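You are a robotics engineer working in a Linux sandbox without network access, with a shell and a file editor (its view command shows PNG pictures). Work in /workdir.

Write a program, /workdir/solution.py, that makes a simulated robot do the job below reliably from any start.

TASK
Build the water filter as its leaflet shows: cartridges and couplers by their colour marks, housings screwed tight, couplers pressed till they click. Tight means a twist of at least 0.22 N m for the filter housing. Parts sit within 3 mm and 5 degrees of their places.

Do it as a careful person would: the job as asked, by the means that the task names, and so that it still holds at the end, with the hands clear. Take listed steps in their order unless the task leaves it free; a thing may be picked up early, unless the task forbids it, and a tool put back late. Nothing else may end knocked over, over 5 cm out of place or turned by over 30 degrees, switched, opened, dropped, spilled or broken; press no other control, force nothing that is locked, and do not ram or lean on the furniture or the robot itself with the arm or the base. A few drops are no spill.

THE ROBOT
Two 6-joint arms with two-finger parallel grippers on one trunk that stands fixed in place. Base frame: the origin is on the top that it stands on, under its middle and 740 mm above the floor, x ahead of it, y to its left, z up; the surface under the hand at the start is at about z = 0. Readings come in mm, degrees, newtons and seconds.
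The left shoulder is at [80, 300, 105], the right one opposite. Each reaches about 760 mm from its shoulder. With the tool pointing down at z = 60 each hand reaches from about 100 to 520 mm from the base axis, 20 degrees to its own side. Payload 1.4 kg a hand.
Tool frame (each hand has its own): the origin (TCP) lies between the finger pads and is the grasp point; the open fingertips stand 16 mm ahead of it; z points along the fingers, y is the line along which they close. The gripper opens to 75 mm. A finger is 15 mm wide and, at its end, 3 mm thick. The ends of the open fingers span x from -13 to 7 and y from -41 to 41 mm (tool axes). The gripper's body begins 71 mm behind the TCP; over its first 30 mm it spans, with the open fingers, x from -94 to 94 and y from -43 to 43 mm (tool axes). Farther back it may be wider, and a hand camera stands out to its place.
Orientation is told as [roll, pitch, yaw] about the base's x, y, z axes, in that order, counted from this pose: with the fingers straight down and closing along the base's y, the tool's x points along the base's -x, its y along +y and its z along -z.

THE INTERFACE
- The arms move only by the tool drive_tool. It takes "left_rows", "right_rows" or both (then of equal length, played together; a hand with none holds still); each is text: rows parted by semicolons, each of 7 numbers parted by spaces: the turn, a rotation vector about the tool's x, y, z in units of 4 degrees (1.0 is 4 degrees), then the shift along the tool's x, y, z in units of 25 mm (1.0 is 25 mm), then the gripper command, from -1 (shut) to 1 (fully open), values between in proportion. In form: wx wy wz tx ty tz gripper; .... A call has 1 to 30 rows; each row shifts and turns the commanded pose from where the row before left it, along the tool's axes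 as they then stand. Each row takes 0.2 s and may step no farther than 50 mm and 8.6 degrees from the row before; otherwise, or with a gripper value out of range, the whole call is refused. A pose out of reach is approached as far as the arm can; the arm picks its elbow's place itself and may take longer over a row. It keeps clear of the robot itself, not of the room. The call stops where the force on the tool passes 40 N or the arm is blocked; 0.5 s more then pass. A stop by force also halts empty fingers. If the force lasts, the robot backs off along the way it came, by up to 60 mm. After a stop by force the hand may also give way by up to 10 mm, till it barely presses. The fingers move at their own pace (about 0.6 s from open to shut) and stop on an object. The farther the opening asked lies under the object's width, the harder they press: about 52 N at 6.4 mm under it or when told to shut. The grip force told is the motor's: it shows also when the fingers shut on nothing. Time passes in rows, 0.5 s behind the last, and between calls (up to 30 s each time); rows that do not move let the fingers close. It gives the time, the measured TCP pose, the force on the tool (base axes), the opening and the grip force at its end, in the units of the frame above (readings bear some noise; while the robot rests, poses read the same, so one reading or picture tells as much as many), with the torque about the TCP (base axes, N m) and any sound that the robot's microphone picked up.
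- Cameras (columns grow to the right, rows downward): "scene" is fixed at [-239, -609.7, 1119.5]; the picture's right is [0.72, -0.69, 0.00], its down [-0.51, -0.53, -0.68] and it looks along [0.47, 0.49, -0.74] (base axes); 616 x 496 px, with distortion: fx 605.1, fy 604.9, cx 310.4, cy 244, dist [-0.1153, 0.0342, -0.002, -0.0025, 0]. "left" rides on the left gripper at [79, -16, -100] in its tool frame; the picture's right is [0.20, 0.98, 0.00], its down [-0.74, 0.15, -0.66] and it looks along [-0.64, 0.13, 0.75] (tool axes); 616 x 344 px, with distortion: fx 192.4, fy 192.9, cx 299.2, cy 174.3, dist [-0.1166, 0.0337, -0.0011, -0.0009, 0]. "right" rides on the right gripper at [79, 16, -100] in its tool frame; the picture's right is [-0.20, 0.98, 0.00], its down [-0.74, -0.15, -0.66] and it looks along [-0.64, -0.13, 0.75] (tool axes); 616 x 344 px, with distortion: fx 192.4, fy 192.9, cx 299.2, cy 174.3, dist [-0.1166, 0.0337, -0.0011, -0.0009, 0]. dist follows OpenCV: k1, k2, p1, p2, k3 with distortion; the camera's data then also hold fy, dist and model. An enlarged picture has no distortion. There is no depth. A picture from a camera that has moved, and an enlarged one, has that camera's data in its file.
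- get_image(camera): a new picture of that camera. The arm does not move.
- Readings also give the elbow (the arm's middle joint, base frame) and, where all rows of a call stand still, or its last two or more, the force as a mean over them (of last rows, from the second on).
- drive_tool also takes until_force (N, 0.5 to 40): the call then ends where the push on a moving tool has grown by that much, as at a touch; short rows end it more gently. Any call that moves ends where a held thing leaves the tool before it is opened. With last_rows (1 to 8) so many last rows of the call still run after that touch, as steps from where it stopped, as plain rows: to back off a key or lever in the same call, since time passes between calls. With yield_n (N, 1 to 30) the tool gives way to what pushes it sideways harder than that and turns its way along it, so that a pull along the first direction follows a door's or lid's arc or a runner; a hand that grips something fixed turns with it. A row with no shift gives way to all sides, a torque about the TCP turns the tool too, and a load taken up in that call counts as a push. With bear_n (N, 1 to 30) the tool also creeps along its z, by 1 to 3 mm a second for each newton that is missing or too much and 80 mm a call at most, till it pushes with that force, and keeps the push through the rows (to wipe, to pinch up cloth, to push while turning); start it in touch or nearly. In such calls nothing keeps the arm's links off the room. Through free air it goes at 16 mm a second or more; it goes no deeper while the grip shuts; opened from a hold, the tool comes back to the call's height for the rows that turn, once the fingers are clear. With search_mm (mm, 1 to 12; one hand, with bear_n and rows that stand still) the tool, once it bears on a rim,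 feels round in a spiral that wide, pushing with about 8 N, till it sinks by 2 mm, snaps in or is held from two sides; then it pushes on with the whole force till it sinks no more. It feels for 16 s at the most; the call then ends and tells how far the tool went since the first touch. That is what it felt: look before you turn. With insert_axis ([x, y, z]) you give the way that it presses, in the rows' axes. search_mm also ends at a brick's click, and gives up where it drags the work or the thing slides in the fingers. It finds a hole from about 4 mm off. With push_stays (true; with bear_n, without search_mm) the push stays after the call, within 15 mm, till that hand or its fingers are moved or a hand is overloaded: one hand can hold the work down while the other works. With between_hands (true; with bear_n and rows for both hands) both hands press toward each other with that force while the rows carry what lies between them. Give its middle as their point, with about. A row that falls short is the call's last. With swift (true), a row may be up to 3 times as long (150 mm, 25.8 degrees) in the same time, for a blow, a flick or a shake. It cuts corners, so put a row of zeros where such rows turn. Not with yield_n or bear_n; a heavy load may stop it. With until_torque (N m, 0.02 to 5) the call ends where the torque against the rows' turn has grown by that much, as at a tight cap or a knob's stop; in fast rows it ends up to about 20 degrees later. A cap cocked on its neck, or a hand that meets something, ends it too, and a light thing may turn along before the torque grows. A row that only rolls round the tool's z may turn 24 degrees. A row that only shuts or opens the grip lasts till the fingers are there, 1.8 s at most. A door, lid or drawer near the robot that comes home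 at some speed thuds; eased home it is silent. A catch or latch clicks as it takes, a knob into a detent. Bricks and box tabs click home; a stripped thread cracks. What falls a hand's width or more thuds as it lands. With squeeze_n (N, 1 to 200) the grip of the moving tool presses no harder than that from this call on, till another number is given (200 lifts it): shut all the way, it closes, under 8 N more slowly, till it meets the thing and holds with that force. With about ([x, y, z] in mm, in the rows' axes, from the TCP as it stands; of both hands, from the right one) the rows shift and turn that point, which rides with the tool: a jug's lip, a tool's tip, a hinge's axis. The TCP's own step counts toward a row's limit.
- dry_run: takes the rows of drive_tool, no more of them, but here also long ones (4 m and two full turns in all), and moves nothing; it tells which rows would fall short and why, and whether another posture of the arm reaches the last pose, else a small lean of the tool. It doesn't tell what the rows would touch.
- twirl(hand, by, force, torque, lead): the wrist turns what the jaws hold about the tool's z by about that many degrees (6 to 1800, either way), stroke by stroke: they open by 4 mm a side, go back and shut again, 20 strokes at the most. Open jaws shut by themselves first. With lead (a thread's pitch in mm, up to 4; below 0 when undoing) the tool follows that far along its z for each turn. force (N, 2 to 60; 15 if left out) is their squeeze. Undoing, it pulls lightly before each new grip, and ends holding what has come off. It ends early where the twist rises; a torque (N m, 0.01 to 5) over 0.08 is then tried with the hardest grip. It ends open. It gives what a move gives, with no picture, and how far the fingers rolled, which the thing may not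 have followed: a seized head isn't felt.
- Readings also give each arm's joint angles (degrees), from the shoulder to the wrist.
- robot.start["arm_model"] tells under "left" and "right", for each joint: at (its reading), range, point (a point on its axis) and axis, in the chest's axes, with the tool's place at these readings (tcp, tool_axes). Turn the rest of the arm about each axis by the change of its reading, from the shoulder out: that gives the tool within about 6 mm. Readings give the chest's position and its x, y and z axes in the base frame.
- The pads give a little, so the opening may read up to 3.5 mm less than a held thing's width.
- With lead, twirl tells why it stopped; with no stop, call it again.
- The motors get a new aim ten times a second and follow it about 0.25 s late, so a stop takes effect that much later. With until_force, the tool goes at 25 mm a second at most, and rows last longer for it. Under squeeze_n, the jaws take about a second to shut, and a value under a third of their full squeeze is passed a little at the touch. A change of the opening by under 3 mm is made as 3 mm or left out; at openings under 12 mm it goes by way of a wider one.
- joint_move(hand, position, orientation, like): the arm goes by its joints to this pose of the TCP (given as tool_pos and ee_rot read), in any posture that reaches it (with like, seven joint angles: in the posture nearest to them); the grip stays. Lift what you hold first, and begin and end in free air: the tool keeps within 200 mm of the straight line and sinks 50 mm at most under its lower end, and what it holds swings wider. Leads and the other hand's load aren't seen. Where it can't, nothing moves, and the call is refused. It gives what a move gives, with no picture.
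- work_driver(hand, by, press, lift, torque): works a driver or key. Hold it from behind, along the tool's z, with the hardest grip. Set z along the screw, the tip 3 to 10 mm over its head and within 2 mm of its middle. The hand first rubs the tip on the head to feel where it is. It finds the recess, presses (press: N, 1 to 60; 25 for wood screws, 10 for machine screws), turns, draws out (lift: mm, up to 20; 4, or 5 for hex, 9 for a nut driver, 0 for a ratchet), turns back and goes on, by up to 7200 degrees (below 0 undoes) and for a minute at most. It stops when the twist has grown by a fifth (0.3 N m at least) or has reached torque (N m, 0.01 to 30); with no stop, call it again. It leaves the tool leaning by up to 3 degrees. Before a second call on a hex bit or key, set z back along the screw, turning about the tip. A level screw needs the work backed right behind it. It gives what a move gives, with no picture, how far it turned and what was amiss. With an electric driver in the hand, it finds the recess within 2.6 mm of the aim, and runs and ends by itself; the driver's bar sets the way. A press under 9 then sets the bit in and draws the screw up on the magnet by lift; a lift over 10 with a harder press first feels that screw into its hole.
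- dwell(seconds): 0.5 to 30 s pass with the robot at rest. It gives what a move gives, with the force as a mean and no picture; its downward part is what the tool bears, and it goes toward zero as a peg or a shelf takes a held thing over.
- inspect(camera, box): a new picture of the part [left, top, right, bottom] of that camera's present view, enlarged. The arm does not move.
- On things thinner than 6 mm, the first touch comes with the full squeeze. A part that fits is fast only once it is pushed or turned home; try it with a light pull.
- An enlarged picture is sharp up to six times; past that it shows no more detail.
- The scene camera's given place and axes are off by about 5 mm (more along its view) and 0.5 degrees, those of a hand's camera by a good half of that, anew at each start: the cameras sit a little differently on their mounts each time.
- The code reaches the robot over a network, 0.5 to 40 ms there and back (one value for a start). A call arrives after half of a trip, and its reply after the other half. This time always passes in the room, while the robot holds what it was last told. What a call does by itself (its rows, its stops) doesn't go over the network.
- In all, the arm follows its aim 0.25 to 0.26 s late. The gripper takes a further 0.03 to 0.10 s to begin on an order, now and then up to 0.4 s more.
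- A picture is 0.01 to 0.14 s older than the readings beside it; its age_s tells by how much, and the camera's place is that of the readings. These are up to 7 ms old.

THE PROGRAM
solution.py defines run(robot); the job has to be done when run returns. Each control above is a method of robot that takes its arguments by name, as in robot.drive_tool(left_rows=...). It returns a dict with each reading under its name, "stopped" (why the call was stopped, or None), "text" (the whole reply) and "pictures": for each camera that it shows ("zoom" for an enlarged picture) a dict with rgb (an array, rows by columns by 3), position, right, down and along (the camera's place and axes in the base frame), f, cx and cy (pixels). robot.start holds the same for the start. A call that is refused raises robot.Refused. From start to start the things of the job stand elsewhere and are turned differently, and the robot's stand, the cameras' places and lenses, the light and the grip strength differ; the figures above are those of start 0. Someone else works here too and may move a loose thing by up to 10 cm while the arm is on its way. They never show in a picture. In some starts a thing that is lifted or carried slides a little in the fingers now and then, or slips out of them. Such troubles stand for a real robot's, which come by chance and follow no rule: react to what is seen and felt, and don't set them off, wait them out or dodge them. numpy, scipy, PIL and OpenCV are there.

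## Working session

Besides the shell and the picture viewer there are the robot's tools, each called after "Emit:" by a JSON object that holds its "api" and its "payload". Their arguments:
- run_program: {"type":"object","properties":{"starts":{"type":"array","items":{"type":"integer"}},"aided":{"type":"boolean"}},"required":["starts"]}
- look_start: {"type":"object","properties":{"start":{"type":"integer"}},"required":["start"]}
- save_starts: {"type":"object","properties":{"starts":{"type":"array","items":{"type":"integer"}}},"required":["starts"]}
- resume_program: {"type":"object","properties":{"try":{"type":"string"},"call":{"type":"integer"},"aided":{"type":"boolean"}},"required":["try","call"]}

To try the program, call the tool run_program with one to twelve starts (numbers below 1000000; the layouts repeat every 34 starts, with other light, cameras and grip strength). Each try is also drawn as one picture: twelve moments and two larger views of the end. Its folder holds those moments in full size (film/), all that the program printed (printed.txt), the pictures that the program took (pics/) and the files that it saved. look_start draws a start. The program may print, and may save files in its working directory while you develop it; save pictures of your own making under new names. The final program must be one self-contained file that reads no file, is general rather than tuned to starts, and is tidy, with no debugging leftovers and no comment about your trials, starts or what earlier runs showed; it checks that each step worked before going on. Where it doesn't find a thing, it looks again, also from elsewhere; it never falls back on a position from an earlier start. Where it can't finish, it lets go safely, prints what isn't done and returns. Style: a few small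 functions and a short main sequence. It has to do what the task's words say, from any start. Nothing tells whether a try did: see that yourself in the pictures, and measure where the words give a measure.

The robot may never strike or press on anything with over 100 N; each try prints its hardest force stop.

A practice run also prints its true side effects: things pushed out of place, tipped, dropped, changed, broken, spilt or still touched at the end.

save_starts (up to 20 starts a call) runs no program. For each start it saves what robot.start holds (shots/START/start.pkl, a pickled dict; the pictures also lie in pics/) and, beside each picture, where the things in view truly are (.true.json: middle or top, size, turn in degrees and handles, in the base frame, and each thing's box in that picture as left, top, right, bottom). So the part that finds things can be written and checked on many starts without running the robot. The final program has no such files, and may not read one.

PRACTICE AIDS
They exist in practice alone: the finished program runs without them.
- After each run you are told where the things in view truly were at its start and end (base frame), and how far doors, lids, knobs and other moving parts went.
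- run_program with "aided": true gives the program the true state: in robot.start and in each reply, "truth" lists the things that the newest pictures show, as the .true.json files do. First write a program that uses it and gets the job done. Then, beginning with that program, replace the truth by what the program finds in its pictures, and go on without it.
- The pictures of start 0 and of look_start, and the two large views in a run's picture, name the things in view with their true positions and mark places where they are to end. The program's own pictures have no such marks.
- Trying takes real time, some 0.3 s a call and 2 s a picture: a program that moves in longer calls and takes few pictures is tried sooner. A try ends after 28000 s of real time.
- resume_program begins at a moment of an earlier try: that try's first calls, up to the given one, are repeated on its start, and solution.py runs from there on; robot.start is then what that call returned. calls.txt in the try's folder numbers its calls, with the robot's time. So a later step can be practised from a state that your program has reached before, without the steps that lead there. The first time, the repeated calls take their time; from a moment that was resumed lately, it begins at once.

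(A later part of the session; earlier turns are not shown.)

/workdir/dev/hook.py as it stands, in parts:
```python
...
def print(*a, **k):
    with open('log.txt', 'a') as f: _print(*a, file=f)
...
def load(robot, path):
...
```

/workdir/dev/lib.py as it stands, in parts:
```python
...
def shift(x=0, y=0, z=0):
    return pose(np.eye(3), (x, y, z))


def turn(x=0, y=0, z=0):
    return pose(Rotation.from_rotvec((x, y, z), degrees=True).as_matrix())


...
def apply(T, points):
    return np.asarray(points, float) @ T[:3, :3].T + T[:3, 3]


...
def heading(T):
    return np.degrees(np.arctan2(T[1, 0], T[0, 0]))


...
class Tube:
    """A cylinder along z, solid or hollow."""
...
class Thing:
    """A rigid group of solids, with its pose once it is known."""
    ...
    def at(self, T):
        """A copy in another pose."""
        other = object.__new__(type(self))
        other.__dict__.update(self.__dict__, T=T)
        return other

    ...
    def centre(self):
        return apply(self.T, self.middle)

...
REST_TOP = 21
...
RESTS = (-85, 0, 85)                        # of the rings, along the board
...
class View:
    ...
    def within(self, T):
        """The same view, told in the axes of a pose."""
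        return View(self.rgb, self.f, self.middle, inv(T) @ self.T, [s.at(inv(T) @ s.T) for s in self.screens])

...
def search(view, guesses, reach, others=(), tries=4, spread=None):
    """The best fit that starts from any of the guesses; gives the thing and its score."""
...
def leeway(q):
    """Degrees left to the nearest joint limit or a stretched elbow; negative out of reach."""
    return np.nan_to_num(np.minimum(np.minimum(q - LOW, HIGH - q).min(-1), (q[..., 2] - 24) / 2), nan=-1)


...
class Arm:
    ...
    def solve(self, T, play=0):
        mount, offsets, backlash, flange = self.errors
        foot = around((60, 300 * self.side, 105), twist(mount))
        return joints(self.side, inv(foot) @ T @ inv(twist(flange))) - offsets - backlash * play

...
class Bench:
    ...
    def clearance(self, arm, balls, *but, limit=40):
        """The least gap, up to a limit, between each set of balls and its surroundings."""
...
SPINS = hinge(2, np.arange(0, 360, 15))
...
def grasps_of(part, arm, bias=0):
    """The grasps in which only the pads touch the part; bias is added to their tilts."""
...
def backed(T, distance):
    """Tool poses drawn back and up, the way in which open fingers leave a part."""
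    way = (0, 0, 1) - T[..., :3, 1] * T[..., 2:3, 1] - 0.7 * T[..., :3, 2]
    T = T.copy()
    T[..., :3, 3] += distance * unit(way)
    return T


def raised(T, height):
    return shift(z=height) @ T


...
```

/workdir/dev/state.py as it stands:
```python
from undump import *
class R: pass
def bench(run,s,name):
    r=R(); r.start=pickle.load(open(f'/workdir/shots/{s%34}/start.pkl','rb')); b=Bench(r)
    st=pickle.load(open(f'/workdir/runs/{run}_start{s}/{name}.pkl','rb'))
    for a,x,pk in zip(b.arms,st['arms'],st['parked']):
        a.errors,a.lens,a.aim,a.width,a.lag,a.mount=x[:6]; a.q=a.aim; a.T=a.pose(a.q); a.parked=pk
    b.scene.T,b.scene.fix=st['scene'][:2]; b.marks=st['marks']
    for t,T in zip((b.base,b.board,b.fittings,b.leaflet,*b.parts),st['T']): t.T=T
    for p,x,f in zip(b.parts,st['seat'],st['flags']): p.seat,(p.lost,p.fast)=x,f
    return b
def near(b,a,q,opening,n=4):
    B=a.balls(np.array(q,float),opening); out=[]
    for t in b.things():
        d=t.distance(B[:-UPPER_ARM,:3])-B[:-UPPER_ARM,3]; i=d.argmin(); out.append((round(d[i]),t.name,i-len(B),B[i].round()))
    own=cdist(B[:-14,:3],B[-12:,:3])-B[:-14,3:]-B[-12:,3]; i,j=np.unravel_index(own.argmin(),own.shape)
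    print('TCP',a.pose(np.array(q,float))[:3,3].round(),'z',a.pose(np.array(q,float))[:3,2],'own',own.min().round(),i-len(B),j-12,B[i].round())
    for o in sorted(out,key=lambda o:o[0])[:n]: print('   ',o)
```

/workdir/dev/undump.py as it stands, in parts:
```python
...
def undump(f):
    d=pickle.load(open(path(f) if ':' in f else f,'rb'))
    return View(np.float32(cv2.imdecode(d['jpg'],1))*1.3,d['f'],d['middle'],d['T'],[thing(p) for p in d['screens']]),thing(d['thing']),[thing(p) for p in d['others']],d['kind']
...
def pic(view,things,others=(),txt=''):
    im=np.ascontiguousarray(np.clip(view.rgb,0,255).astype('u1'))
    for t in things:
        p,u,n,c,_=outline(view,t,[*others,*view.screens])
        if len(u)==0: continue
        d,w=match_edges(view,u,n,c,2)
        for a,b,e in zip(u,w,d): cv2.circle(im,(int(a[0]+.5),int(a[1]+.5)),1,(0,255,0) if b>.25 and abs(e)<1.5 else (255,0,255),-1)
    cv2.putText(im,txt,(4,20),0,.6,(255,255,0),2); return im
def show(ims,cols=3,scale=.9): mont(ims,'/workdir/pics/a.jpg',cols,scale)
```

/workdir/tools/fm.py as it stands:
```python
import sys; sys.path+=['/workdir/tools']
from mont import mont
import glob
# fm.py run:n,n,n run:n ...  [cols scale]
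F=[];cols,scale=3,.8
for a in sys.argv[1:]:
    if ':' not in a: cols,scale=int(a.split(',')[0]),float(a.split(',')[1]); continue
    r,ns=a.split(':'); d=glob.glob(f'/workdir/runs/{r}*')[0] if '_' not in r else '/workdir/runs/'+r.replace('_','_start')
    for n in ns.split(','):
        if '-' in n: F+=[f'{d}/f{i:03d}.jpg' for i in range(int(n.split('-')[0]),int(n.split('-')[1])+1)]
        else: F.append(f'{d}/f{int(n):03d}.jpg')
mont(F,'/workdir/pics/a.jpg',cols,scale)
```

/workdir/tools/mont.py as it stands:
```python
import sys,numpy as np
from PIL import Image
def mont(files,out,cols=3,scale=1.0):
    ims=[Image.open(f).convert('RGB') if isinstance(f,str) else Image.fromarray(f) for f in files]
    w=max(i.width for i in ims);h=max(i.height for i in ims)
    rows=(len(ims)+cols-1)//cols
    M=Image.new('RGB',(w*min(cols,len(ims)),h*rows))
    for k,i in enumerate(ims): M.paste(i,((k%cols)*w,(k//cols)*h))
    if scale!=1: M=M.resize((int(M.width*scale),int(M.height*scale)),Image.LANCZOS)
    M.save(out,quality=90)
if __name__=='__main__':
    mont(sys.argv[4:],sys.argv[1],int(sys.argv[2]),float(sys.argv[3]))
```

View /workdir/runs/049_start4/film.png

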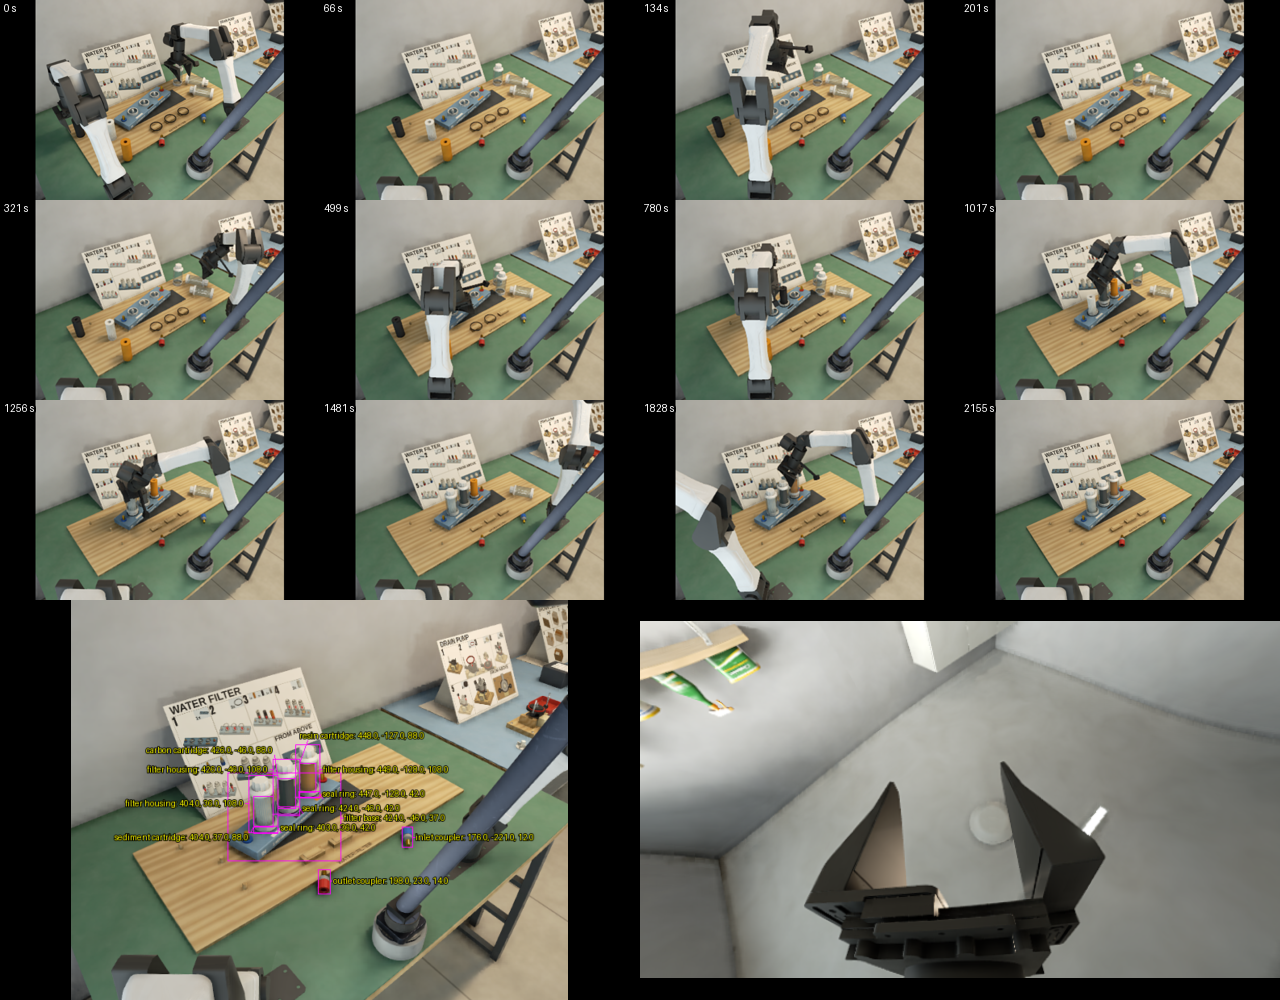

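```bash
cd /workdir/dev && python3 - <<'E'
from state import *
b=bench('049',4,'s12')
p=b.parts[9]; print(p.name,p.lost,p.centre.round(),p.T[:3,2].round(2), p.T[:3,3].round())
grasps=grasps_of(p,b.arms[0]); print([(round(g.T[2,3]),g.tilt) for g in grasps])
poses=p.T@SPINS
for arm in b.arms:
    tools=poses[:,None]@np.array([g.T for g in grasps])
    q=arm.solve(np.array([tools,backed(tools,25),backed(tools,60),raised(tools,40)]))
    room=leeway(q).min(0)
    ok=(room>3)&(tools[...,2,2]<.1)&(abs(tools[...,2,1])<.55)
    print(arm.name,ok.sum())
    for i,g in np.argwhere(ok):
        balls=arm.balls(q[:3,i,g],grasps[g].opening)
        gaps=b.clearance(None,balls,p,limit=25)
        if gaps.min()>-12:
            print(i,round(grasps[g].T[2,3]),grasps[g].tilt,q[0,i,g].round(),gaps.round(1), (balls[0,:,2]-balls[0,:,3]).min().round(1))
E
```

```text
blue coupler False [ 175. -217.    3.] [-0.72  0.69 -0.01] [ 194. -235.    3.]
[(44, np.int64(-100)), (46, np.int64(-90)), (48, np.int64(-80)), (49, np.int64(-70)), (51, np.int64(-60)), (52, np.int64(-50)), (53, np.int64(-40)), (54, np.int64(-30)), (55, np.int64(-20)), (55, np.int64(-10)), (55, np.int64(0)), (55, np.int64(10)), (54, np.int64(20)), (53, np.int64(30)), (52, np.int64(40)), (51, np.int64(50)), (49, np.int64(60)), (47, np.int64(70)), (46, np.int64(80)), (44, np.int64(90)), (42, np.int64(100)), (41, np.int64(110)), (39, np.int64(120)), (9, np.int64(-140)), (10, np.int64(-130)), (11, np.int64(-120)), (12, np.int64(-110)), (14, np.int64(-100)), (15, np.int64(-90)), (16, np.int64(-80)), (18, np.int64(-70)), (19, np.int64(-60)), (20, np.int64(-50)), (21, np.int64(-40)), (21, np.int64(-30)), (22, np.int64(-20)), (22, np.int64(-10)), (22, np.int64(0)), (22, np.int64(10)), (21, np.int64(20)), (20, np.int64(30)), (19, np.int64(40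)), (18, np.int64(50)), (17, np.int64(60)), (16, np.int64(70)), (14, np.int64(80)), (13, np.int64(90)), (12, np.int64(100)), (10, np.int64(110)), (9, np.int64(120)), (8, np.int64(130)), (7, np.int64(140))]
left 73
11 51 -60 [ 84.  53.  52.  61. 117.  33.] [ -8.7 -11.  -10.5] -8.7
12 49 -70 [78. 52. 52. 62. 98. 34.] [-4.4 20.3 24.2] -4.4
12 51 -60 [ 80.  42.  71.  44. 104.  34.] [-4.9 19.5 25. ] -4.9
12 52 -50 [ 82.  35.  86.  27. 111.  33.] [-5.2 18.8 13.5] -5.2
12 53 -40 [ 84.  31.  99.  10. 117.  32.] [-8.2 15.3  6.2] -8.2
12 19 -60 [ 78.  49.  59.  48. 103.  32.] [-6.5 11.9 21.1] -6.5
12 20 -50 [ 80.  41.  77.  30. 109.  31.] [-6.6 12.3 22.3] -6.6
12 21 -40 [ 82.  36.  91.  12. 115.  29.] [-9.3 12.6 24.7] -9.3
13 48 -80 [71. 54. 50. 62. 79. 31.] [-7.6 16.5 25. ] -7.6
13 49 -70 [73. 42. 71. 44. 84. 34.] [-8.2 15.7 25. ] -8.2
13 51 -60 [75. 35. 86. 28. 91. 36.] [-8.7 14.9 15.2] -8.7
13 52 -50 [78. 30. 98. 13. 98. 38.] [-9.  14.2  4. ] -9.0
13 53 -40 [ 80.  27. 109.  -2. 106.  38.] [-9.1 12.7 -1.9] -9.1
13 18 -70 [71. 50. 57. 50. 84. 33.] [-11.6   5.6  25. ] -11.6
13 19 -60 [73. 41. 76. 32. 90. 35.] [-12.   6.  25.] -12.0
13 21 -40 [ 78.  32. 101.  -0. 104.  36.] [-12.   7.  25.] -12.0
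14 48 -80 [67. 47. 68. 45. 64. 32.] [-10.8  10.8  25. ] -10.8
14 49 -70 [68. 38. 85. 27. 71. 37.] [-11.4  10.   25. ] -11.4
14 51 -60 [70. 31. 98. 12. 78. 41.] [-11.8   9.3  13.5] -11.8
right 131
0 49 60 [ 85.  -4. 145.  59. 110. -45.] [ -6.6 -11.1   8.2] -3.4
0 47 70 [ 78. -14. 147.  58. 104. -53.] [-3.4 21.4 25. ] -3.4
0 46 80 [ 69. -22. 148.  58.  96. -64.] [-3.2 21.7 24.5] -3.2
0 44 90 [ 58. -27. 148.  59.  87. -75.] [-2.9 22.1 23.2] -2.9
0 42 100 [ 45. -28. 148.  60.  77. -88.] [-3.7 21.2 23.9] -3.7
0 41 110 [  32.  -25.  147.   63.   68. -101.] [-4.4 20.4 25. ] -4.4
0 18 50 [ 82.   1. 148.  56. 118. -44.] [-6.5  0.9 -8.7] -6.5
0 17 60 [ 76. -10. 150.  56. 112. -54.] [-5.  10.5 21.6] -5.0
0 16 70 [ 68. -19. 151.  56. 105. -64.] [-5.1 10.7 21.2] -5.1
0 14 80 [ 57. -25. 150.  57.  97. -75.] [-5.  11.  22.6] -5.0
0 13 90 [ 45. -27. 149.  59.  87. -88.] [-4.8 11.3 23.1] -4.8
0 12 100 [  32.  -26.  148.   61.   78. -100.] [-5.5 10.5 24.6] -5.5
1 49 60 [ 79.   5. 138.  65. 104. -54.] [-7.2  8.2 13.7] -7.2
1 47 70 [ 72.  -1. 139.  64.  98. -62.] [-7.2 16.7 25. ] -7.2
1 46 80 [ 64.  -6. 139.  64.  92. -70.] [-7. 17. 25.] -7.0
1 44 90 [ 55.  -9. 139.  65.  85. -79.] [-6.8 17.4 25. ] -6.8
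1 42 100 [ 45. -10. 139.  67.  77. -88.] [-7.5 16.6 25. ] -7.5
1 41 110 [ 35.  -8. 138.  69.  70. -97.] [-8.2 15.7 25. ] -8.2
1 17 60 [ 71.   2. 142.  62. 108. -62.] [-10.5   7.5  25. ] -10.5
1 16 70 [ 63.  -4. 142.  62. 102. -70.] [-10.6   6.6  25. ] -10.6
1 14 80 [ 54.  -8. 141.  63.  95. -79.] [-10.6   5.7  25. ] -10.6
1 13 90 [ 45.  -9. 140.  65.  87. -88.] [-10.3   4.9  25. ] -10.3
1 12 100 [ 36.  -8. 138.  67.  80. -97.] [-11.1   4.   25. ] -11.1
1 10 110 [  27.   -5.  136.   70.   74. -106.] [-11.6   3.3  25. ] -11.6
11 44 -100 [  5. -30. 154.  53.  71.  51.] [-7.1 -2.  -9.6] -7.1
11 11 -120 [-12.   2. 142.  57.  62.  27.] [-10.6  13.   25. ] -10.6
11 12 -110 [ -9. -10. 146.  53.  66.  34.] [-10.7  13.2  19.3] -10.7
11 14 -100 [ -4. -22. 151.  51.  71.  42.] [-10.6  12.7   7.1] -10.6
11 15 -90 [  3. -34. 154.  50.  79.  52.] [-10.4   3.   -5.1] -10.4
12 44 -100 [ 14. -17. 146.  58.  80.  61.] [-3.2 20.4 25. ] -3.2
12 46 -90 [ 24. -23. 147.  58.  88.  71.] [-3.  21.5 23.6] -3.0
12 48 -80 [ 36. -27. 148.  59.  97.  83.] [-3.8 21.2 23.6] -3.8
12 49 -70 [ 48. -26. 147.  61. 107.  96.] [-4.4 20.3 24.2] -4.4
12 51 -60 [ 60. -22. 147.  65. 116. 110.] [-4.9 19.5 15.4] -4.9
12 11 -120 [ -5.   7. 136.  62.  70.  39.] [-5.7 10.5 25. ] -5.0
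12 12 -110 [ -0.  -2. 140.  59.  75.  46.] [-5.1 10.7 25. ] -5.1
12 14 -100 [  6. -11. 143.  57.  81.  53.] [-5. 11. 25.] -5.0
12 15 -90 [ 14. -19. 145.  56.  88.  61.] [-4.8 11.3 25. ] -4.8
12 16 -80 [ 24. -25. 147.  55.  97.  71.] [-5.6 10.8 24.2] -5.6
12 18 -70 [ 35. -27. 148.  57. 107.  82.] [-6.1 11.4 21.7] -6.1
12 19 -60 [ 48. -25. 149.  59. 117.  96.] [-6.5 11.9 21.1] -6.5
13 44 -100 [ 21.  -2. 137.  65.  85.  69.] [-7.  17.1 25. ] -7.0
13 46 -90 [ 29.  -7. 138.  65.  92.  77.] [-6.8 17.4 25. ] -6.8
13 48 -80 [ 38.  -9. 138.  66.  99.  85.] [-7.6 16.5 25. ] -7.6
13 49 -70 [ 47.  -8. 138.  67. 107.  95.] [-8.2 15.7 25. ] -8.2
13 51 -60 [ 57.  -6. 138.  70. 113. 105.] [-8.7 14.9 14.4] -8.7
13 11 -120 [  1.  15. 130.  68.  77.  50.] [-10.5   4.1  25. ] -10.5
13 12 -110 [  7.   7. 132.  66.  82.  55.] [-10.6   4.3  25. ] -10.6
13 14 -100 [ 13.   1. 134.  64.  88.  62.] [-10.6   4.5  25. ] -10.6
13 15 -90 [ 20.  -4. 136.  63.  94.  69.] [-10.4   4.8  25. ] -10.4
13 16 -80 [ 29.  -8. 138.  63. 102.  76.] [-11.1   5.2  25. ] -11.1
13 18 -70 [ 38.  -9. 139.  64. 109.  85.] [-11.6   5.6  25. ] -11.6
13 19 -60 [ 47.  -8. 140.  65. 117.  95.] [-12.   6.  25.] -12.0
23 47 70 [ 87. -25. 155.  53. 111. -42.] [-7.2  0.4 -4.4] -7.2
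23 17 60 [ 83. -19. 157.  51. 119. -43.] [-10.6  -0.8  -7.3] -10.6
```

```bash
cd /workdir/dev && python3 - <<'E'
from state import *
import json
seen={}
for d in sorted(glob.glob('/workdir/runs/04[459]_start*')):
    run,s=d.split('/')[-1].split('_start'); s=int(s)
    try: b=bench(run,s,'s01')
    except Exception as e: print(d,'no',e); continue
    T=json.load(open(glob.glob(f'/workdir/shots/{s}/pics/*scene*.true.json')[0]))
    rings=np.array([t['centre'] for t in T if t['name']=='seal ring'])
    base=[t['centre'] for t in T if t['name']=='filter base']
    mine=np.array([p.T[:3,3] for p in b.parts[:3] if p.T is not None])
    loc=apply(inv(b.board.T),rings) if len(rings) else np.zeros((0,3))
    print(run,s,'board',b.board.T[:2,3].round(),round(heading(b.board.T),1),'rings in board',np.sort(loc[:,0]).round(),loc[:,1].round(),'z',rings[:,2] if len(rings) else '', 'mine z',mine[:,2].round(),'base',apply(inv(b.board.T),base).round() if base else '', 'leaf',(inv(b.board.T)@b.leaflet.T)[:2,3].round())
E
```

```text
Traceback (most recent call last):
  File "<stdin>", line 9, in <module>
TypeError: string indices must be integers, not 'str'
```

```bash
cd /workdir/dev && cat >> state.py <<'E'
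import json
def true_things(s):
    out={}
    for f in sorted(glob.glob(f'/workdir/shots/{s%34}/pics/*.true.json')):
        d=json.load(open(f)); d=d if isinstance(d,list) else d['things']
        for t in d: out[t['name'],tuple(t['centre'])]=t
    return list(out.values())
E
python3 - <<'E'
from state import *
for d in sorted(glob.glob('/workdir/runs/04[459]_start*')):
    run,s=d.split('/')[-1].split('_start'); s=int(s)
    try: b=bench(run,s,'s01')
    except Exception as e: print(d,'no',e); continue
    T=true_things(s)
    rings=np.array([t['centre'] for t in T if t['name']=='seal ring'])
    base=[t['centre'] for t in T if t['name']=='filter base']
    mine=np.array([p.T[:3,3] for p in b.parts[:3] if p.T is not None])
    loc=apply(inv(b.board.T),rings) if len(rings) else np.zeros((0,3))
    print(run,s,'board',b.board.T[:2,3].round(),round(heading(b.board.T),1),'rings in board',np.sort(loc[:,0]).round(),loc[:,1].round(),'z',rings[:,2] if len(rings) else '', 'mine z',mine[:,2].round(),'base',apply(inv(b.board.T),base).round() if base else '', 'leaf',(inv(b.board.T)@b.leaflet.T)[:2,3].round())
E
```

```text
044 0 board [381. 111.] -90.3 rings in board [-84.   1.  86.] [-108. -107. -107.] z [23. 23. 23.] mine z [21. 21. 21.] base [[ 1. 23. 38.]] leaf [ -0. 175.]
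044 1 board [375. -21.] -90.0 rings in board [-80.   5.  90.] [-110. -110. -110.] z [23. 23. 23.] mine z [21. 21. 21.] base [[-26.  44.  38.]] leaf [ 16. 182.]
044 2 board [381. 125.] -89.7 rings in board [-70.  15. 100.] [-107. -107. -107.] z [23. 23. 23.] mine z [21. 21. 21.] base [[15. 23. 38.]] leaf [-12. 178.]
044 3 board [371.  13.] -89.7 rings in board [-83.   2.  87.] [-96. -97. -97.] z [23. 23. 23.] mine z [21. 21. 21.] base [[ 3. 33. 38.]] leaf [ 37. 176.]
044 5 board [376.   8.] -89.3 rings in board [-76.   9.  94.] [-112. -112. -111.] z [23. 23. 23.] mine z [21. 21. 21.] base [[ 8. 18. 38.]] leaf [  9. 187.]
044 6 board [331.  55.] -89.8 rings in board [-90.  -5.  80.] [-107. -107. -107.] z [23. 23. 23.] mine z [21. 21. 21.] base [[-5. 23. 38.]] leaf [  1. 174.]
045 0 board [381. 111.] -90.3 rings in board [-84.   1.  86.] [-108. -107. -107.] z [23. 23. 23.] mine z [21. 21. 21.] base [[ 1. 23. 38.]] leaf [ -0. 175.]
045 12 board [385. -35.] -89.6 rings in board [-31.  54. 139.] [-111. -112. -112.] z [23. 23. 23.] mine z [21. 22. 21.] base [[83. 10. 38.]] leaf [ 55. 173.]
045 13 board [364.  34.] -89.1 rings in board [-91.  -6.  79.] [-117. -117. -117.] z [23. 23. 23.] mine z [21. 21. 21.] base [[-5. 13. 38.]] leaf [-19. 201.]
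045 16 board [365. -65.] -92.2 rings in board [-57.  28. 113.] [-109. -108. -108.] z [23. 23. 23.] mine z [21. 21. 21.] base [[27. 22. 38.]] leaf [ 22. 193.]
045 17 board [373.  20.] -89.9 rings in board [-76.   9.  94.] [-98. -99. -99.] z [23. 23. 23.] mine z [21. 21. 21.] base [[10. 31. 38.]] leaf [ -1. 173.]
045 21 board [387.  53.] -90.4 rings in board [-91.  -6.  79.] [-114. -113. -112.] z [23. 23. 23.] mine z [21. 21. 21.] base [[-68.  94.  37.]] leaf [ -0. 175.]
045 23 board [378.   7.] -90.1 rings in board [-88.  -3.  82.] [-104. -104. -104.] z [23. 23. 23.] mine z [21. 21. 21.] base [[59. 42. 37.]] leaf [  0. 174.]
045 26 board [368. 109.] -90.1 rings in board [-139.  -54.   31.] [-108. -109. -108.] z [23. 23. 23.] mine z [24. 25. 25.] base [[-55.  21.  38.]] leaf [-29. 191.]
045 30 board [366.   9.] -90.0 rings in board [-86.  -1.  84.] [-92. -92. -92.] z [23. 23. 23.] mine z [21. 21. 21.] base [[-1. 38. 38.]] leaf [  1. 174.]
045 31 board [370.   1.] -90.9 rings in board [-86.  -1.  84.] [-110. -110. -110.] z [23. 23. 23.] mine z [21. 21. 21.] base [[ 2. 44. 38.]] leaf [-10. 188.]
045 33 board [344. 153.] -90.5 rings in board [-91.  -6.  79.] [-120. -120. -119.] z [23. 23. 23.] mine z [21. 21. 21.] base [[-71.  94.  37.]] leaf [ -0. 176.]
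045 7 board [364.  22.] -89.5 rings in board [-74.  11.] [-90. -90.] z [23. 23.] mine z [21. 21. 21.] base [[12. 40. 38.]] leaf [  1. 174.]
049 11 board [380.  51.] -90.2 rings in board [-84.   1.  86.] [-115. -114. -114.] z [23. 23. 23.] mine z [21. 21. 21.] base [[-12.  79.  37.]] leaf [ 41. 181.]
049 14 board [387.   7.] -89.6 rings in board [-89.  -4.  81.] [-113. -113. -114.] z [23. 23. 23.] mine z [21. 21. 21.] base [[-39.  33.  37.]] leaf [  0. 174.]
049 15 board [375.   6.] -90.1 rings in board [-89.  -4.  81.] [-101. -101. -101.] z [23. 23. 23.] mine z [21. 21. 21.] base [[31. 29. 38.]] leaf [ -0. 174.]
049 18 board [348.  99.] -91.0 rings in board [-84.   1.  86.] [ -99. -100. -100.] z [23. 23. 23.] mine z [21. 21. 21.] base [[-13.  36.  38.]] leaf [-27. 196.]
049 19 board [383.  46.] -90.0 rings in board [-99. -14.  71.] [-109. -109. -109.] z [23. 23. 23.] mine z [21. 21. 21.] base [[-14.  21.  38.]] leaf [ -2. 177.]
049 20 board [373. 103.] -90.0 rings in board [-92.  -7.  78.] [-99. -99. -99.] z [23. 23. 23.] mine z [21. 21. 21.] base [[-7. 31. 38.]] leaf [ -3. 175.]
049 22 board [353. -10.] -90.8 rings in board [-88.  -3.  81.] [-92. -92. -92.] z [23. 23. 23.] mine z [21. 21. 21.] base [[-26.  54.  38.]] leaf [-17. 187.]
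049 24 board [378.  99.] -89.4 rings in board [-97. -12.  73.] [-103. -104. -105.] z [23. 23. 23.] mine z [21. 21. 21.] base [[-10.  26.  38.]] leaf [  1. 176.]
049 25 board [371. 117.] -90.0 rings in board [-128.  -43.   42.] [-97. -97. -97.] z [23. 23. 23.] mine z [24. 23. 24.] base [[-43.  33.  38.]] leaf [-43. 174.]
049 4 board [379. -36.] -89.4 rings in board [-32.  53. 138.] [-105. -106. -107.] z [23. 23. 23.] mine z [9. 9. 9.] base [[11. 44. 37.]] leaf [ 53. 175.]
049 8 board [355.  85.] -88.7 rings in board [-118.  -33.   52.] [-97. -97. -96.] z [23. 23. 23.] mine z [21. 20. 22.] base [[-33.  33.  38.]] leaf [-41. 199.]
049 9 board [370.  67.] -89.8 rings in board [-78.   7.  92.] [-96. -96. -96.] z [23. 23. 23.] mine z [21. 21. 21.] base [[15.  3. 38.]] leaf [  1. 174.]
```

```bash
cd /workdir && python3 tools/fm.py 049_4:1 049_8:1 049_25:1 045_12:1 045_26:1 045_16:1 3,1.0; head -5 runs/049_start4/log.txt runs/049_start8/log.txt
```

```text
==> runs/049_start4/log.txt <==
[6s cpu0] look_round 
  f1 board n3 s0.41 at [379.3 -36.1  18.3] moved [ 24.3 -76.1  13.8] lean 0.0
  f2 leaflet n1 s0.67 at [650.3 -86.7 132.2] moved [  0.  -53.2   0.5] lean 0.1
[40s cpu1] find_base 
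  f3 base n34 s0.81 at [422.5 -43.   37.1] moved [ 8.2 -7.2 -1.3] lean 1.5

==> runs/049_start8/log.txt <==
[6s cpu0] look_round 
  f1 board n3 s0.54 at [355.3  84.5  12.5] moved [ 0.3 44.5  8. ] lean 0.0
  f2 leaflet n1 s0.72 at [648.7 130.4 132. ] moved [22.5 39.7  0.3] lean 0.2
[34s cpu1] find_base 
  f3 base n34 s0.80 at [379.1 120.2  40.1] moved [-11.1  34.8   1.7] lean 0.3
```

View /workdir/pics/a.jpg

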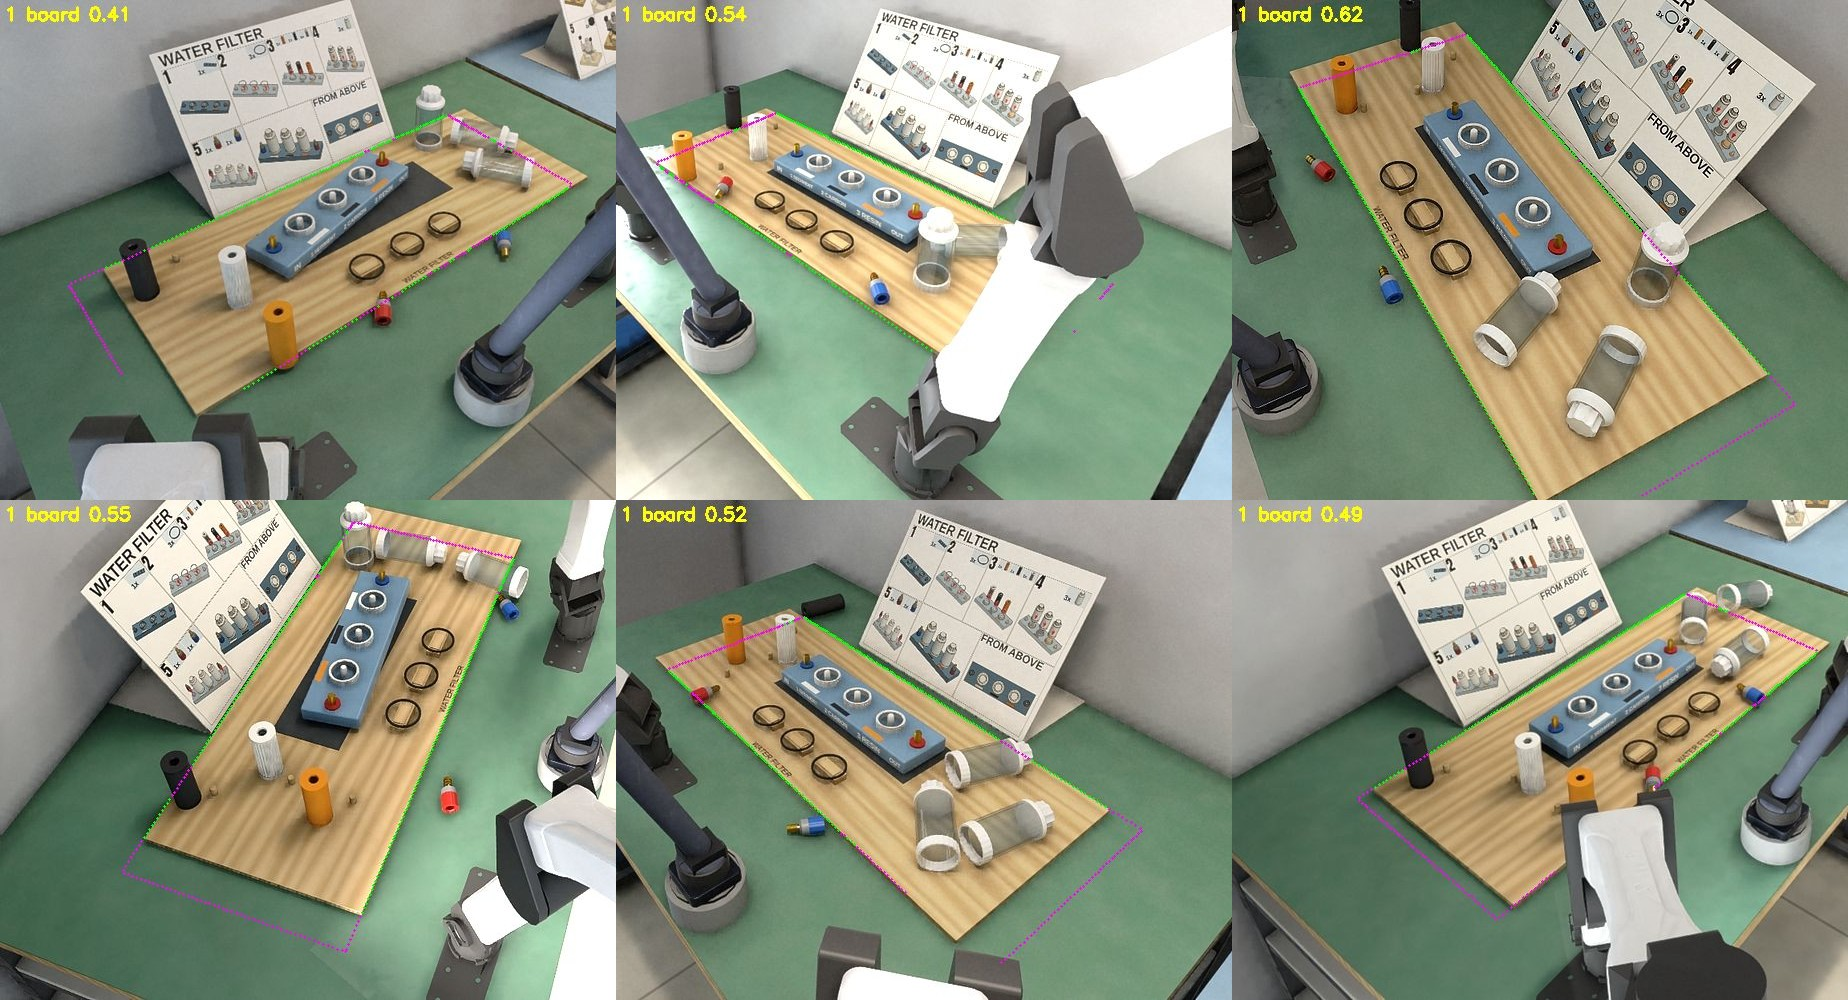

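```bash
cd /workdir/dev && cat > b1.py <<'E'
from state import *
import time
ims=[]
for d in sorted(glob.glob('/workdir/runs/04[459]_start*')):
    run,s=d.split('/')[-1].split('_start'); s=int(s)
    if run=='044' and s==0: continue
    view,guess,others,_=undump(f'{run}_{s}:1')
    spread=(30,30,8,.005,.005,3); t0=time.time()
    board,s0=search(view,[guess.at(guess.T@turn(z=a)) for a in (-3,0,3)],170,spread=spread)
    c=[search(view,[board.at(board.T@shift(x))],8,spread=spread) for x in range(-75,76,15)]
    b2,s1=max(c,key=lambda f:f[1])
    T=true_things(s)
    rings=np.array([t['centre'] for t in T if t['name']=='seal ring'])
    loc=apply(inv(shift(*b2.T[:2,3])@turn(z=heading(b2.T))),rings)
    print(run,s,'%.2f %.2f'%(s0,s1),b2.T[:3,3].round(),round(heading(b2.T),1),np.sort(loc[:,0]).round(),loc[:,1].round(),'%.1fs'%(time.time()-t0))
    ims.append(pic(view,[b2],(),f'{s} {s1:.2f}'))
show(ims[:30],6,.5)
E
python3 b1.py
```

```text
044 1 0.79 0.79 [375. -21.  -6.] -90.0 [-80.   5.  90.] [-110. -110. -110.] 0.9s
044 2 0.77 0.78 [381. 125.   2.] -89.7 [-70.  15. 100.] [-107. -107. -107.] 0.9s
044 3 0.81 0.81 [371.  13.  -8.] -89.7 [-83.   2.  87.] [-96. -97. -97.] 0.9s
044 5 0.82 0.82 [376.   8.  16.] -89.2 [-76.   9.  94.] [-112. -112. -111.] 1.0s
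044 6 0.79 0.79 [331.  55.   8.] -89.8 [-90.  -5.  80.] [-107. -107. -108.] 1.0s
045 0 0.80 0.80 [381. 111.  10.] -90.3 [-84.   1.  86.] [-108. -107. -107.] 1.0s
045 12 0.51 0.56 [385.  37.  -1.] -89.6 [ 41. 126. 211.] [-111. -112. -113.] 0.8s
045 13 0.85 0.85 [364.  34.   7.] -89.1 [-91.  -6.  79.] [-117. -117. -117.] 1.0s
045 16 0.48 0.66 [351. -88. -10.] -92.2 [-80.   5.  90.] [-96. -95. -95.] 0.9s
045 17 0.78 0.78 [373.  20.  -6.] -89.9 [-76.   9.  94.] [-98. -99. -99.] 1.0s
045 21 0.69 0.69 [387.  53.   4.] -90.4 [-91.  -6.  79.] [-114. -113. -113.] 0.9s
045 23 0.76 0.76 [378.   7.  -1.] -90.1 [-88.  -3.  82.] [-104. -104. -104.] 1.0s
045 26 0.75 0.75 [368. 162. -11.] -90.2 [-87.  -2.  83.] [-107. -108. -107.] 1.0s
045 30 0.72 0.72 [366.   8.   5.] -90.0 [-87.  -2.  83.] [-92. -92. -92.] 1.0s
045 31 0.84 0.84 [370.   1.  -2.] -90.9 [-86.  -1.  84.] [-110. -110. -110.] 1.0s
045 33 0.68 0.68 [344. 153.   7.] -90.5 [-91.  -6.  79.] [-121. -120. -119.] 1.1s
045 7 0.78 0.78 [364.  21.   5.] -89.5 [-74.  11.] [-90. -90.] 1.0s
049 11 0.78 0.78 [381.  50.  -4.] -90.2 [-84.   1.  86.] [-115. -115. -114.] 0.9s
049 14 0.76 0.76 [388.   7. -10.] -89.6 [-89.  -4.  81.] [-113. -113. -114.] 1.0s
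049 15 0.85 0.85 [375.   6.  -3.] -90.1 [-89.  -4.  81.] [-101. -101. -101.] 1.1s
049 18 0.84 0.84 [348.  99.  -2.] -91.0 [-84.   1.  86.] [ -99. -100. -100.] 0.8s
049 19 0.71 0.71 [383.  46.  -3.] -90.0 [-99. -14.  71.] [-109. -109. -109.] 1.1s
049 20 0.58 0.58 [374. 103. -17.] -90.0 [-92.  -7.  78.] [-100. -100. -100.] 1.0s
049 22 0.74 0.74 [351.  -9.  -3.] -90.8 [-87.  -2.  82.] [-91. -90. -90.] 0.9s
049 24 0.64 0.64 [378.  98.  -5.] -89.4 [-98. -13.  72.] [-103. -104. -104.] 0.9s
049 25 0.62 0.76 [370. 161.  -5.] -90.0 [-84.   1.  86.] [-96. -96. -96.] 0.8s
049 4 0.35 0.38 [385.  49.   9.] -89.7 [ 53. 138. 223.] [-111. -112. -112.] 0.8s
049 8 0.56 0.61 [368. 140.  -3.] -88.7 [-63.  22. 107.] [-111. -111. -111.] 1.0s
049 9 0.77 0.77 [370.  67.  -7.] -89.8 [-78.   7.  92.] [-96. -96. -96.] 0.9s
```

View /workdir/pics/a.jpg

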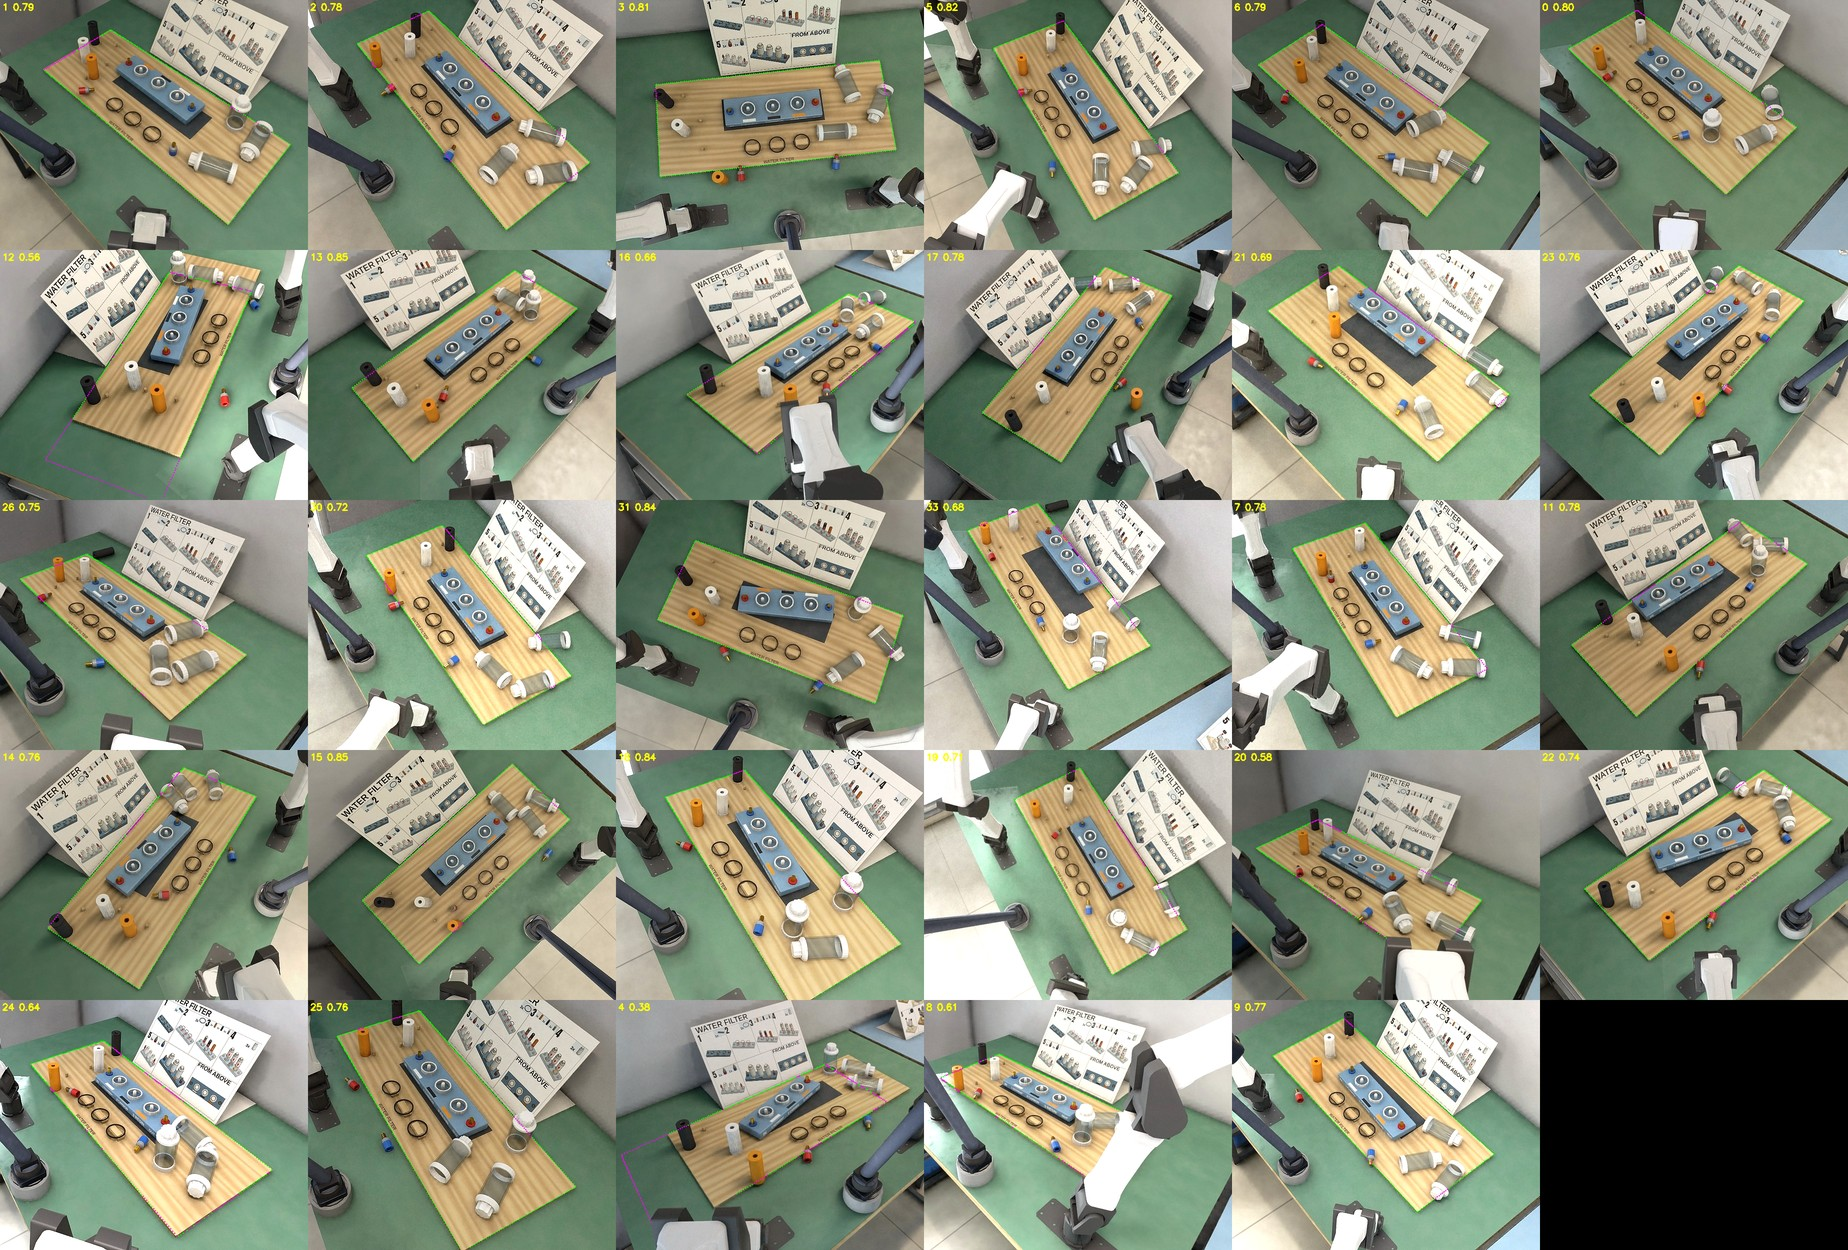

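```bash
cd /workdir/dev && cat > b1.py <<'E'
from state import *
import time
ims=[]
for d in sorted(glob.glob('/workdir/runs/04[459]_start*')):
    run,s=d.split('/')[-1].split('_start'); s=int(s)
    if run=='044' and s==0: continue
    view,guess,others,_=undump(f'{run}_{s}:1')
    guess=guess.at(shift(365,40)@turn(z=-90))
    spread=(30,30,8,.005,.005,3); t0=time.time()
    b2,s1=search(view,[guess.at(guess.T@shift(x)@turn(z=a)) for x in range(-180,181,20) for a in (-2,0,2)],45,tries=8,spread=spread)
    T=true_things(s)
    rings=np.array([t['centre'] for t in T if t['name']=='seal ring'])
    B=shift(*b2.T[:2,3])@turn(z=heading(b2.T))
    loc=apply(inv(B),rings)
    t1=time.time()-t0
    # rings as one thing
    v=view.within(b2.T@inv(B))
    row=Thing('rings',[Tube(REST_TOP,REST_TOP+2.8,28.5,'black',25,x,-105) for x in RESTS],B)
    r,sc=search(v,[row],40,spread=(30,30,1.5,.1,.1,2))
    print(run,s,'%.2f'%(s1),b2.T[:3,3].round(),round(heading(b2.T),1),np.sort(loc[:,0]).round(),loc[:,1].round(),'%.1fs'%t1,'| %.2f'%sc,(inv(B)@r.T)[:3,3].round(),apply(inv(r.T),rings).mean(0).round())
    ims.append(pic(view,[b2],(),f'{s} {s1:.2f}'))
show(ims[:30],6,.5)
E
python3 b1.py
```

```text
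044 1 0.79 [375. -21.  -6.] -90.0 [-80.   5.  90.] [-110. -110. -110.] 0.3s | 0.63 [-1. -1.  1.] [   6. -109.   22.]
044 2 0.77 [381. 125.   2.] -89.7 [-70.  15. 100.] [-107. -107. -107.] 0.3s | 0.73 [ 0.  0. -0.] [  14. -107.   23.]
044 3 0.81 [371.  13.  -8.] -89.7 [-83.   2.  87.] [-96. -97. -97.] 0.3s | 0.52 [0. 0. 0.] [  2. -97.  23.]
044 5 0.82 [376.   8.  16.] -89.2 [-76.   9.  94.] [-112. -112. -111.] 0.3s | 0.31 [1. 0. 0.] [   8. -112.   23.]
044 6 0.79 [331.  55.   8.] -89.8 [-90.  -5.  80.] [-107. -107. -108.] 0.3s | 0.66 [-1. -0. -0.] [  -4. -107.   23.]
045 0 0.80 [381. 111.  10.] -90.3 [-84.   1.  86.] [-108. -107. -107.] 0.3s | 0.51 [ 0. -0. -0.] [   1. -107.   23.]
045 12 0.73 [385. -90.   3.] -89.6 [-86.  -1.  84.] [-110. -111. -111.] 0.3s | 0.67 [-1. -0.  0.] [  -0. -111.   23.]
045 13 0.85 [364.  34.   7.] -89.1 [-91.  -6.  79.] [-117. -117. -117.] 0.3s | 0.42 [-2.  0. -0.] [  -4. -117.   23.]
045 16 0.66 [351. -88. -10.] -92.2 [-80.   5.  90.] [-96. -95. -95.] 0.3s | 0.37 [ 0.  3. -0.] [  4. -98.  23.]
045 17 0.78 [373.  20.  -6.] -89.9 [-76.   9.  94.] [-98. -99. -99.] 0.3s | 0.36 [2. 0. 0.] [  8. -99.  23.]
045 21 0.69 [387.  53.   4.] -90.4 [-91.  -6.  79.] [-114. -113. -113.] 0.3s | 0.27 [-0. -0. -0.] [  -5. -113.   23.]
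045 23 0.76 [378.   7.  -1.] -90.1 [-88.  -3.  82.] [-104. -104. -104.] 0.3s | 0.34 [ 1. -0. -0.] [  -4. -104.   23.]
045 26 0.75 [368. 162. -11.] -90.2 [-87.  -2.  83.] [-107. -108. -107.] 0.3s | 0.49 [-2. -1.  1.] [   0. -106.   22.]
045 30 0.72 [366.   8.   5.] -90.0 [-87.  -2.  83.] [-92. -92. -92.] 0.3s | 0.32 [ 0. -0.  0.] [ -2. -92.  23.]
045 31 0.84 [370.   1.  -2.] -90.9 [-86.  -1.  84.] [-110. -110. -110.] 0.3s | 0.32 [ 0.  0. -0.] [  -1. -110.   23.]
045 33 0.68 [344. 153.   7.] -90.5 [-91.  -6.  79.] [-121. -120. -119.] 0.3s | 0.26 [0. 0. 0.] [  -6. -120.   23.]
045 7 0.78 [364.  21.   5.] -89.5 [-74.  11.] [-90. -90.] 0.3s | 0.30 [0. 0. 0.] [-32. -90.  23.]
049 11 0.78 [381.  50.  -4.] -90.2 [-84.   1.  86.] [-115. -115. -114.] 0.3s | 0.44 [ 1. -0. -0.] [  -0. -114.   23.]
049 14 0.76 [388.   7. -10.] -89.6 [-89.  -4.  81.] [-113. -113. -114.] 0.3s | 0.60 [ 0. -0. -0.] [  -4. -113.   23.]
049 15 0.85 [375.   6.  -3.] -90.1 [-89.  -4.  81.] [-101. -101. -101.] 0.3s | 0.28 [-0.  0.  0.] [  -3. -101.   23.]
049 18 0.84 [348.  99.  -2.] -91.0 [-84.   1.  86.] [ -99. -100. -100.] 0.3s | 0.74 [-2.  0. -0.] [   2. -100.   23.]
049 19 0.71 [383.  46.  -3.] -90.0 [-99. -14.  71.] [-109. -109. -109.] 0.3s | 0.06 [-23.  53.   1.] [   8. -162.   22.]
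049 20 0.58 [374. 103. -17.] -90.0 [-92.  -7.  78.] [-100. -100. -100.] 0.3s | 0.37 [-3. -2.  0.] [ -4. -98.  23.]
049 22 0.74 [352.  -9.  -4.] -90.8 [-87.  -2.  82.] [-91. -91. -90.] 0.3s | 0.43 [1. 0. 0.] [ -4. -91.  23.]
049 24 0.65 [377.  97.  -4.] -89.5 [-99. -14.  71.] [-102. -103. -104.] 0.3s | 0.73 [-6. -1. -0.] [  -8. -102.   23.]
049 25 0.76 [370. 161.  -5.] -90.0 [-84.   1.  86.] [-96. -96. -96.] 0.3s | 0.82 [-1.  0.  1.] [  2. -96.  22.]
049 4 0.63 [385. -88.   9.] -89.9 [-83.   2.  87.] [-111. -111. -111.] 0.3s | 0.44 [-0. -2. -0.] [   2. -109.   23.]
049 8 0.63 [368. 140.  -3.] -88.7 [-63.  22. 107.] [-111. -111. -111.] 0.3s | 0.08 [-1. 43.  2.] [  23. -154.   21.]
049 9 0.77 [370.  67.  -7.] -89.8 [-78.   7.  92.] [-96. -96. -96.] 0.3s | 0.42 [-0. -0.  0.] [  7. -96.  23.]
```

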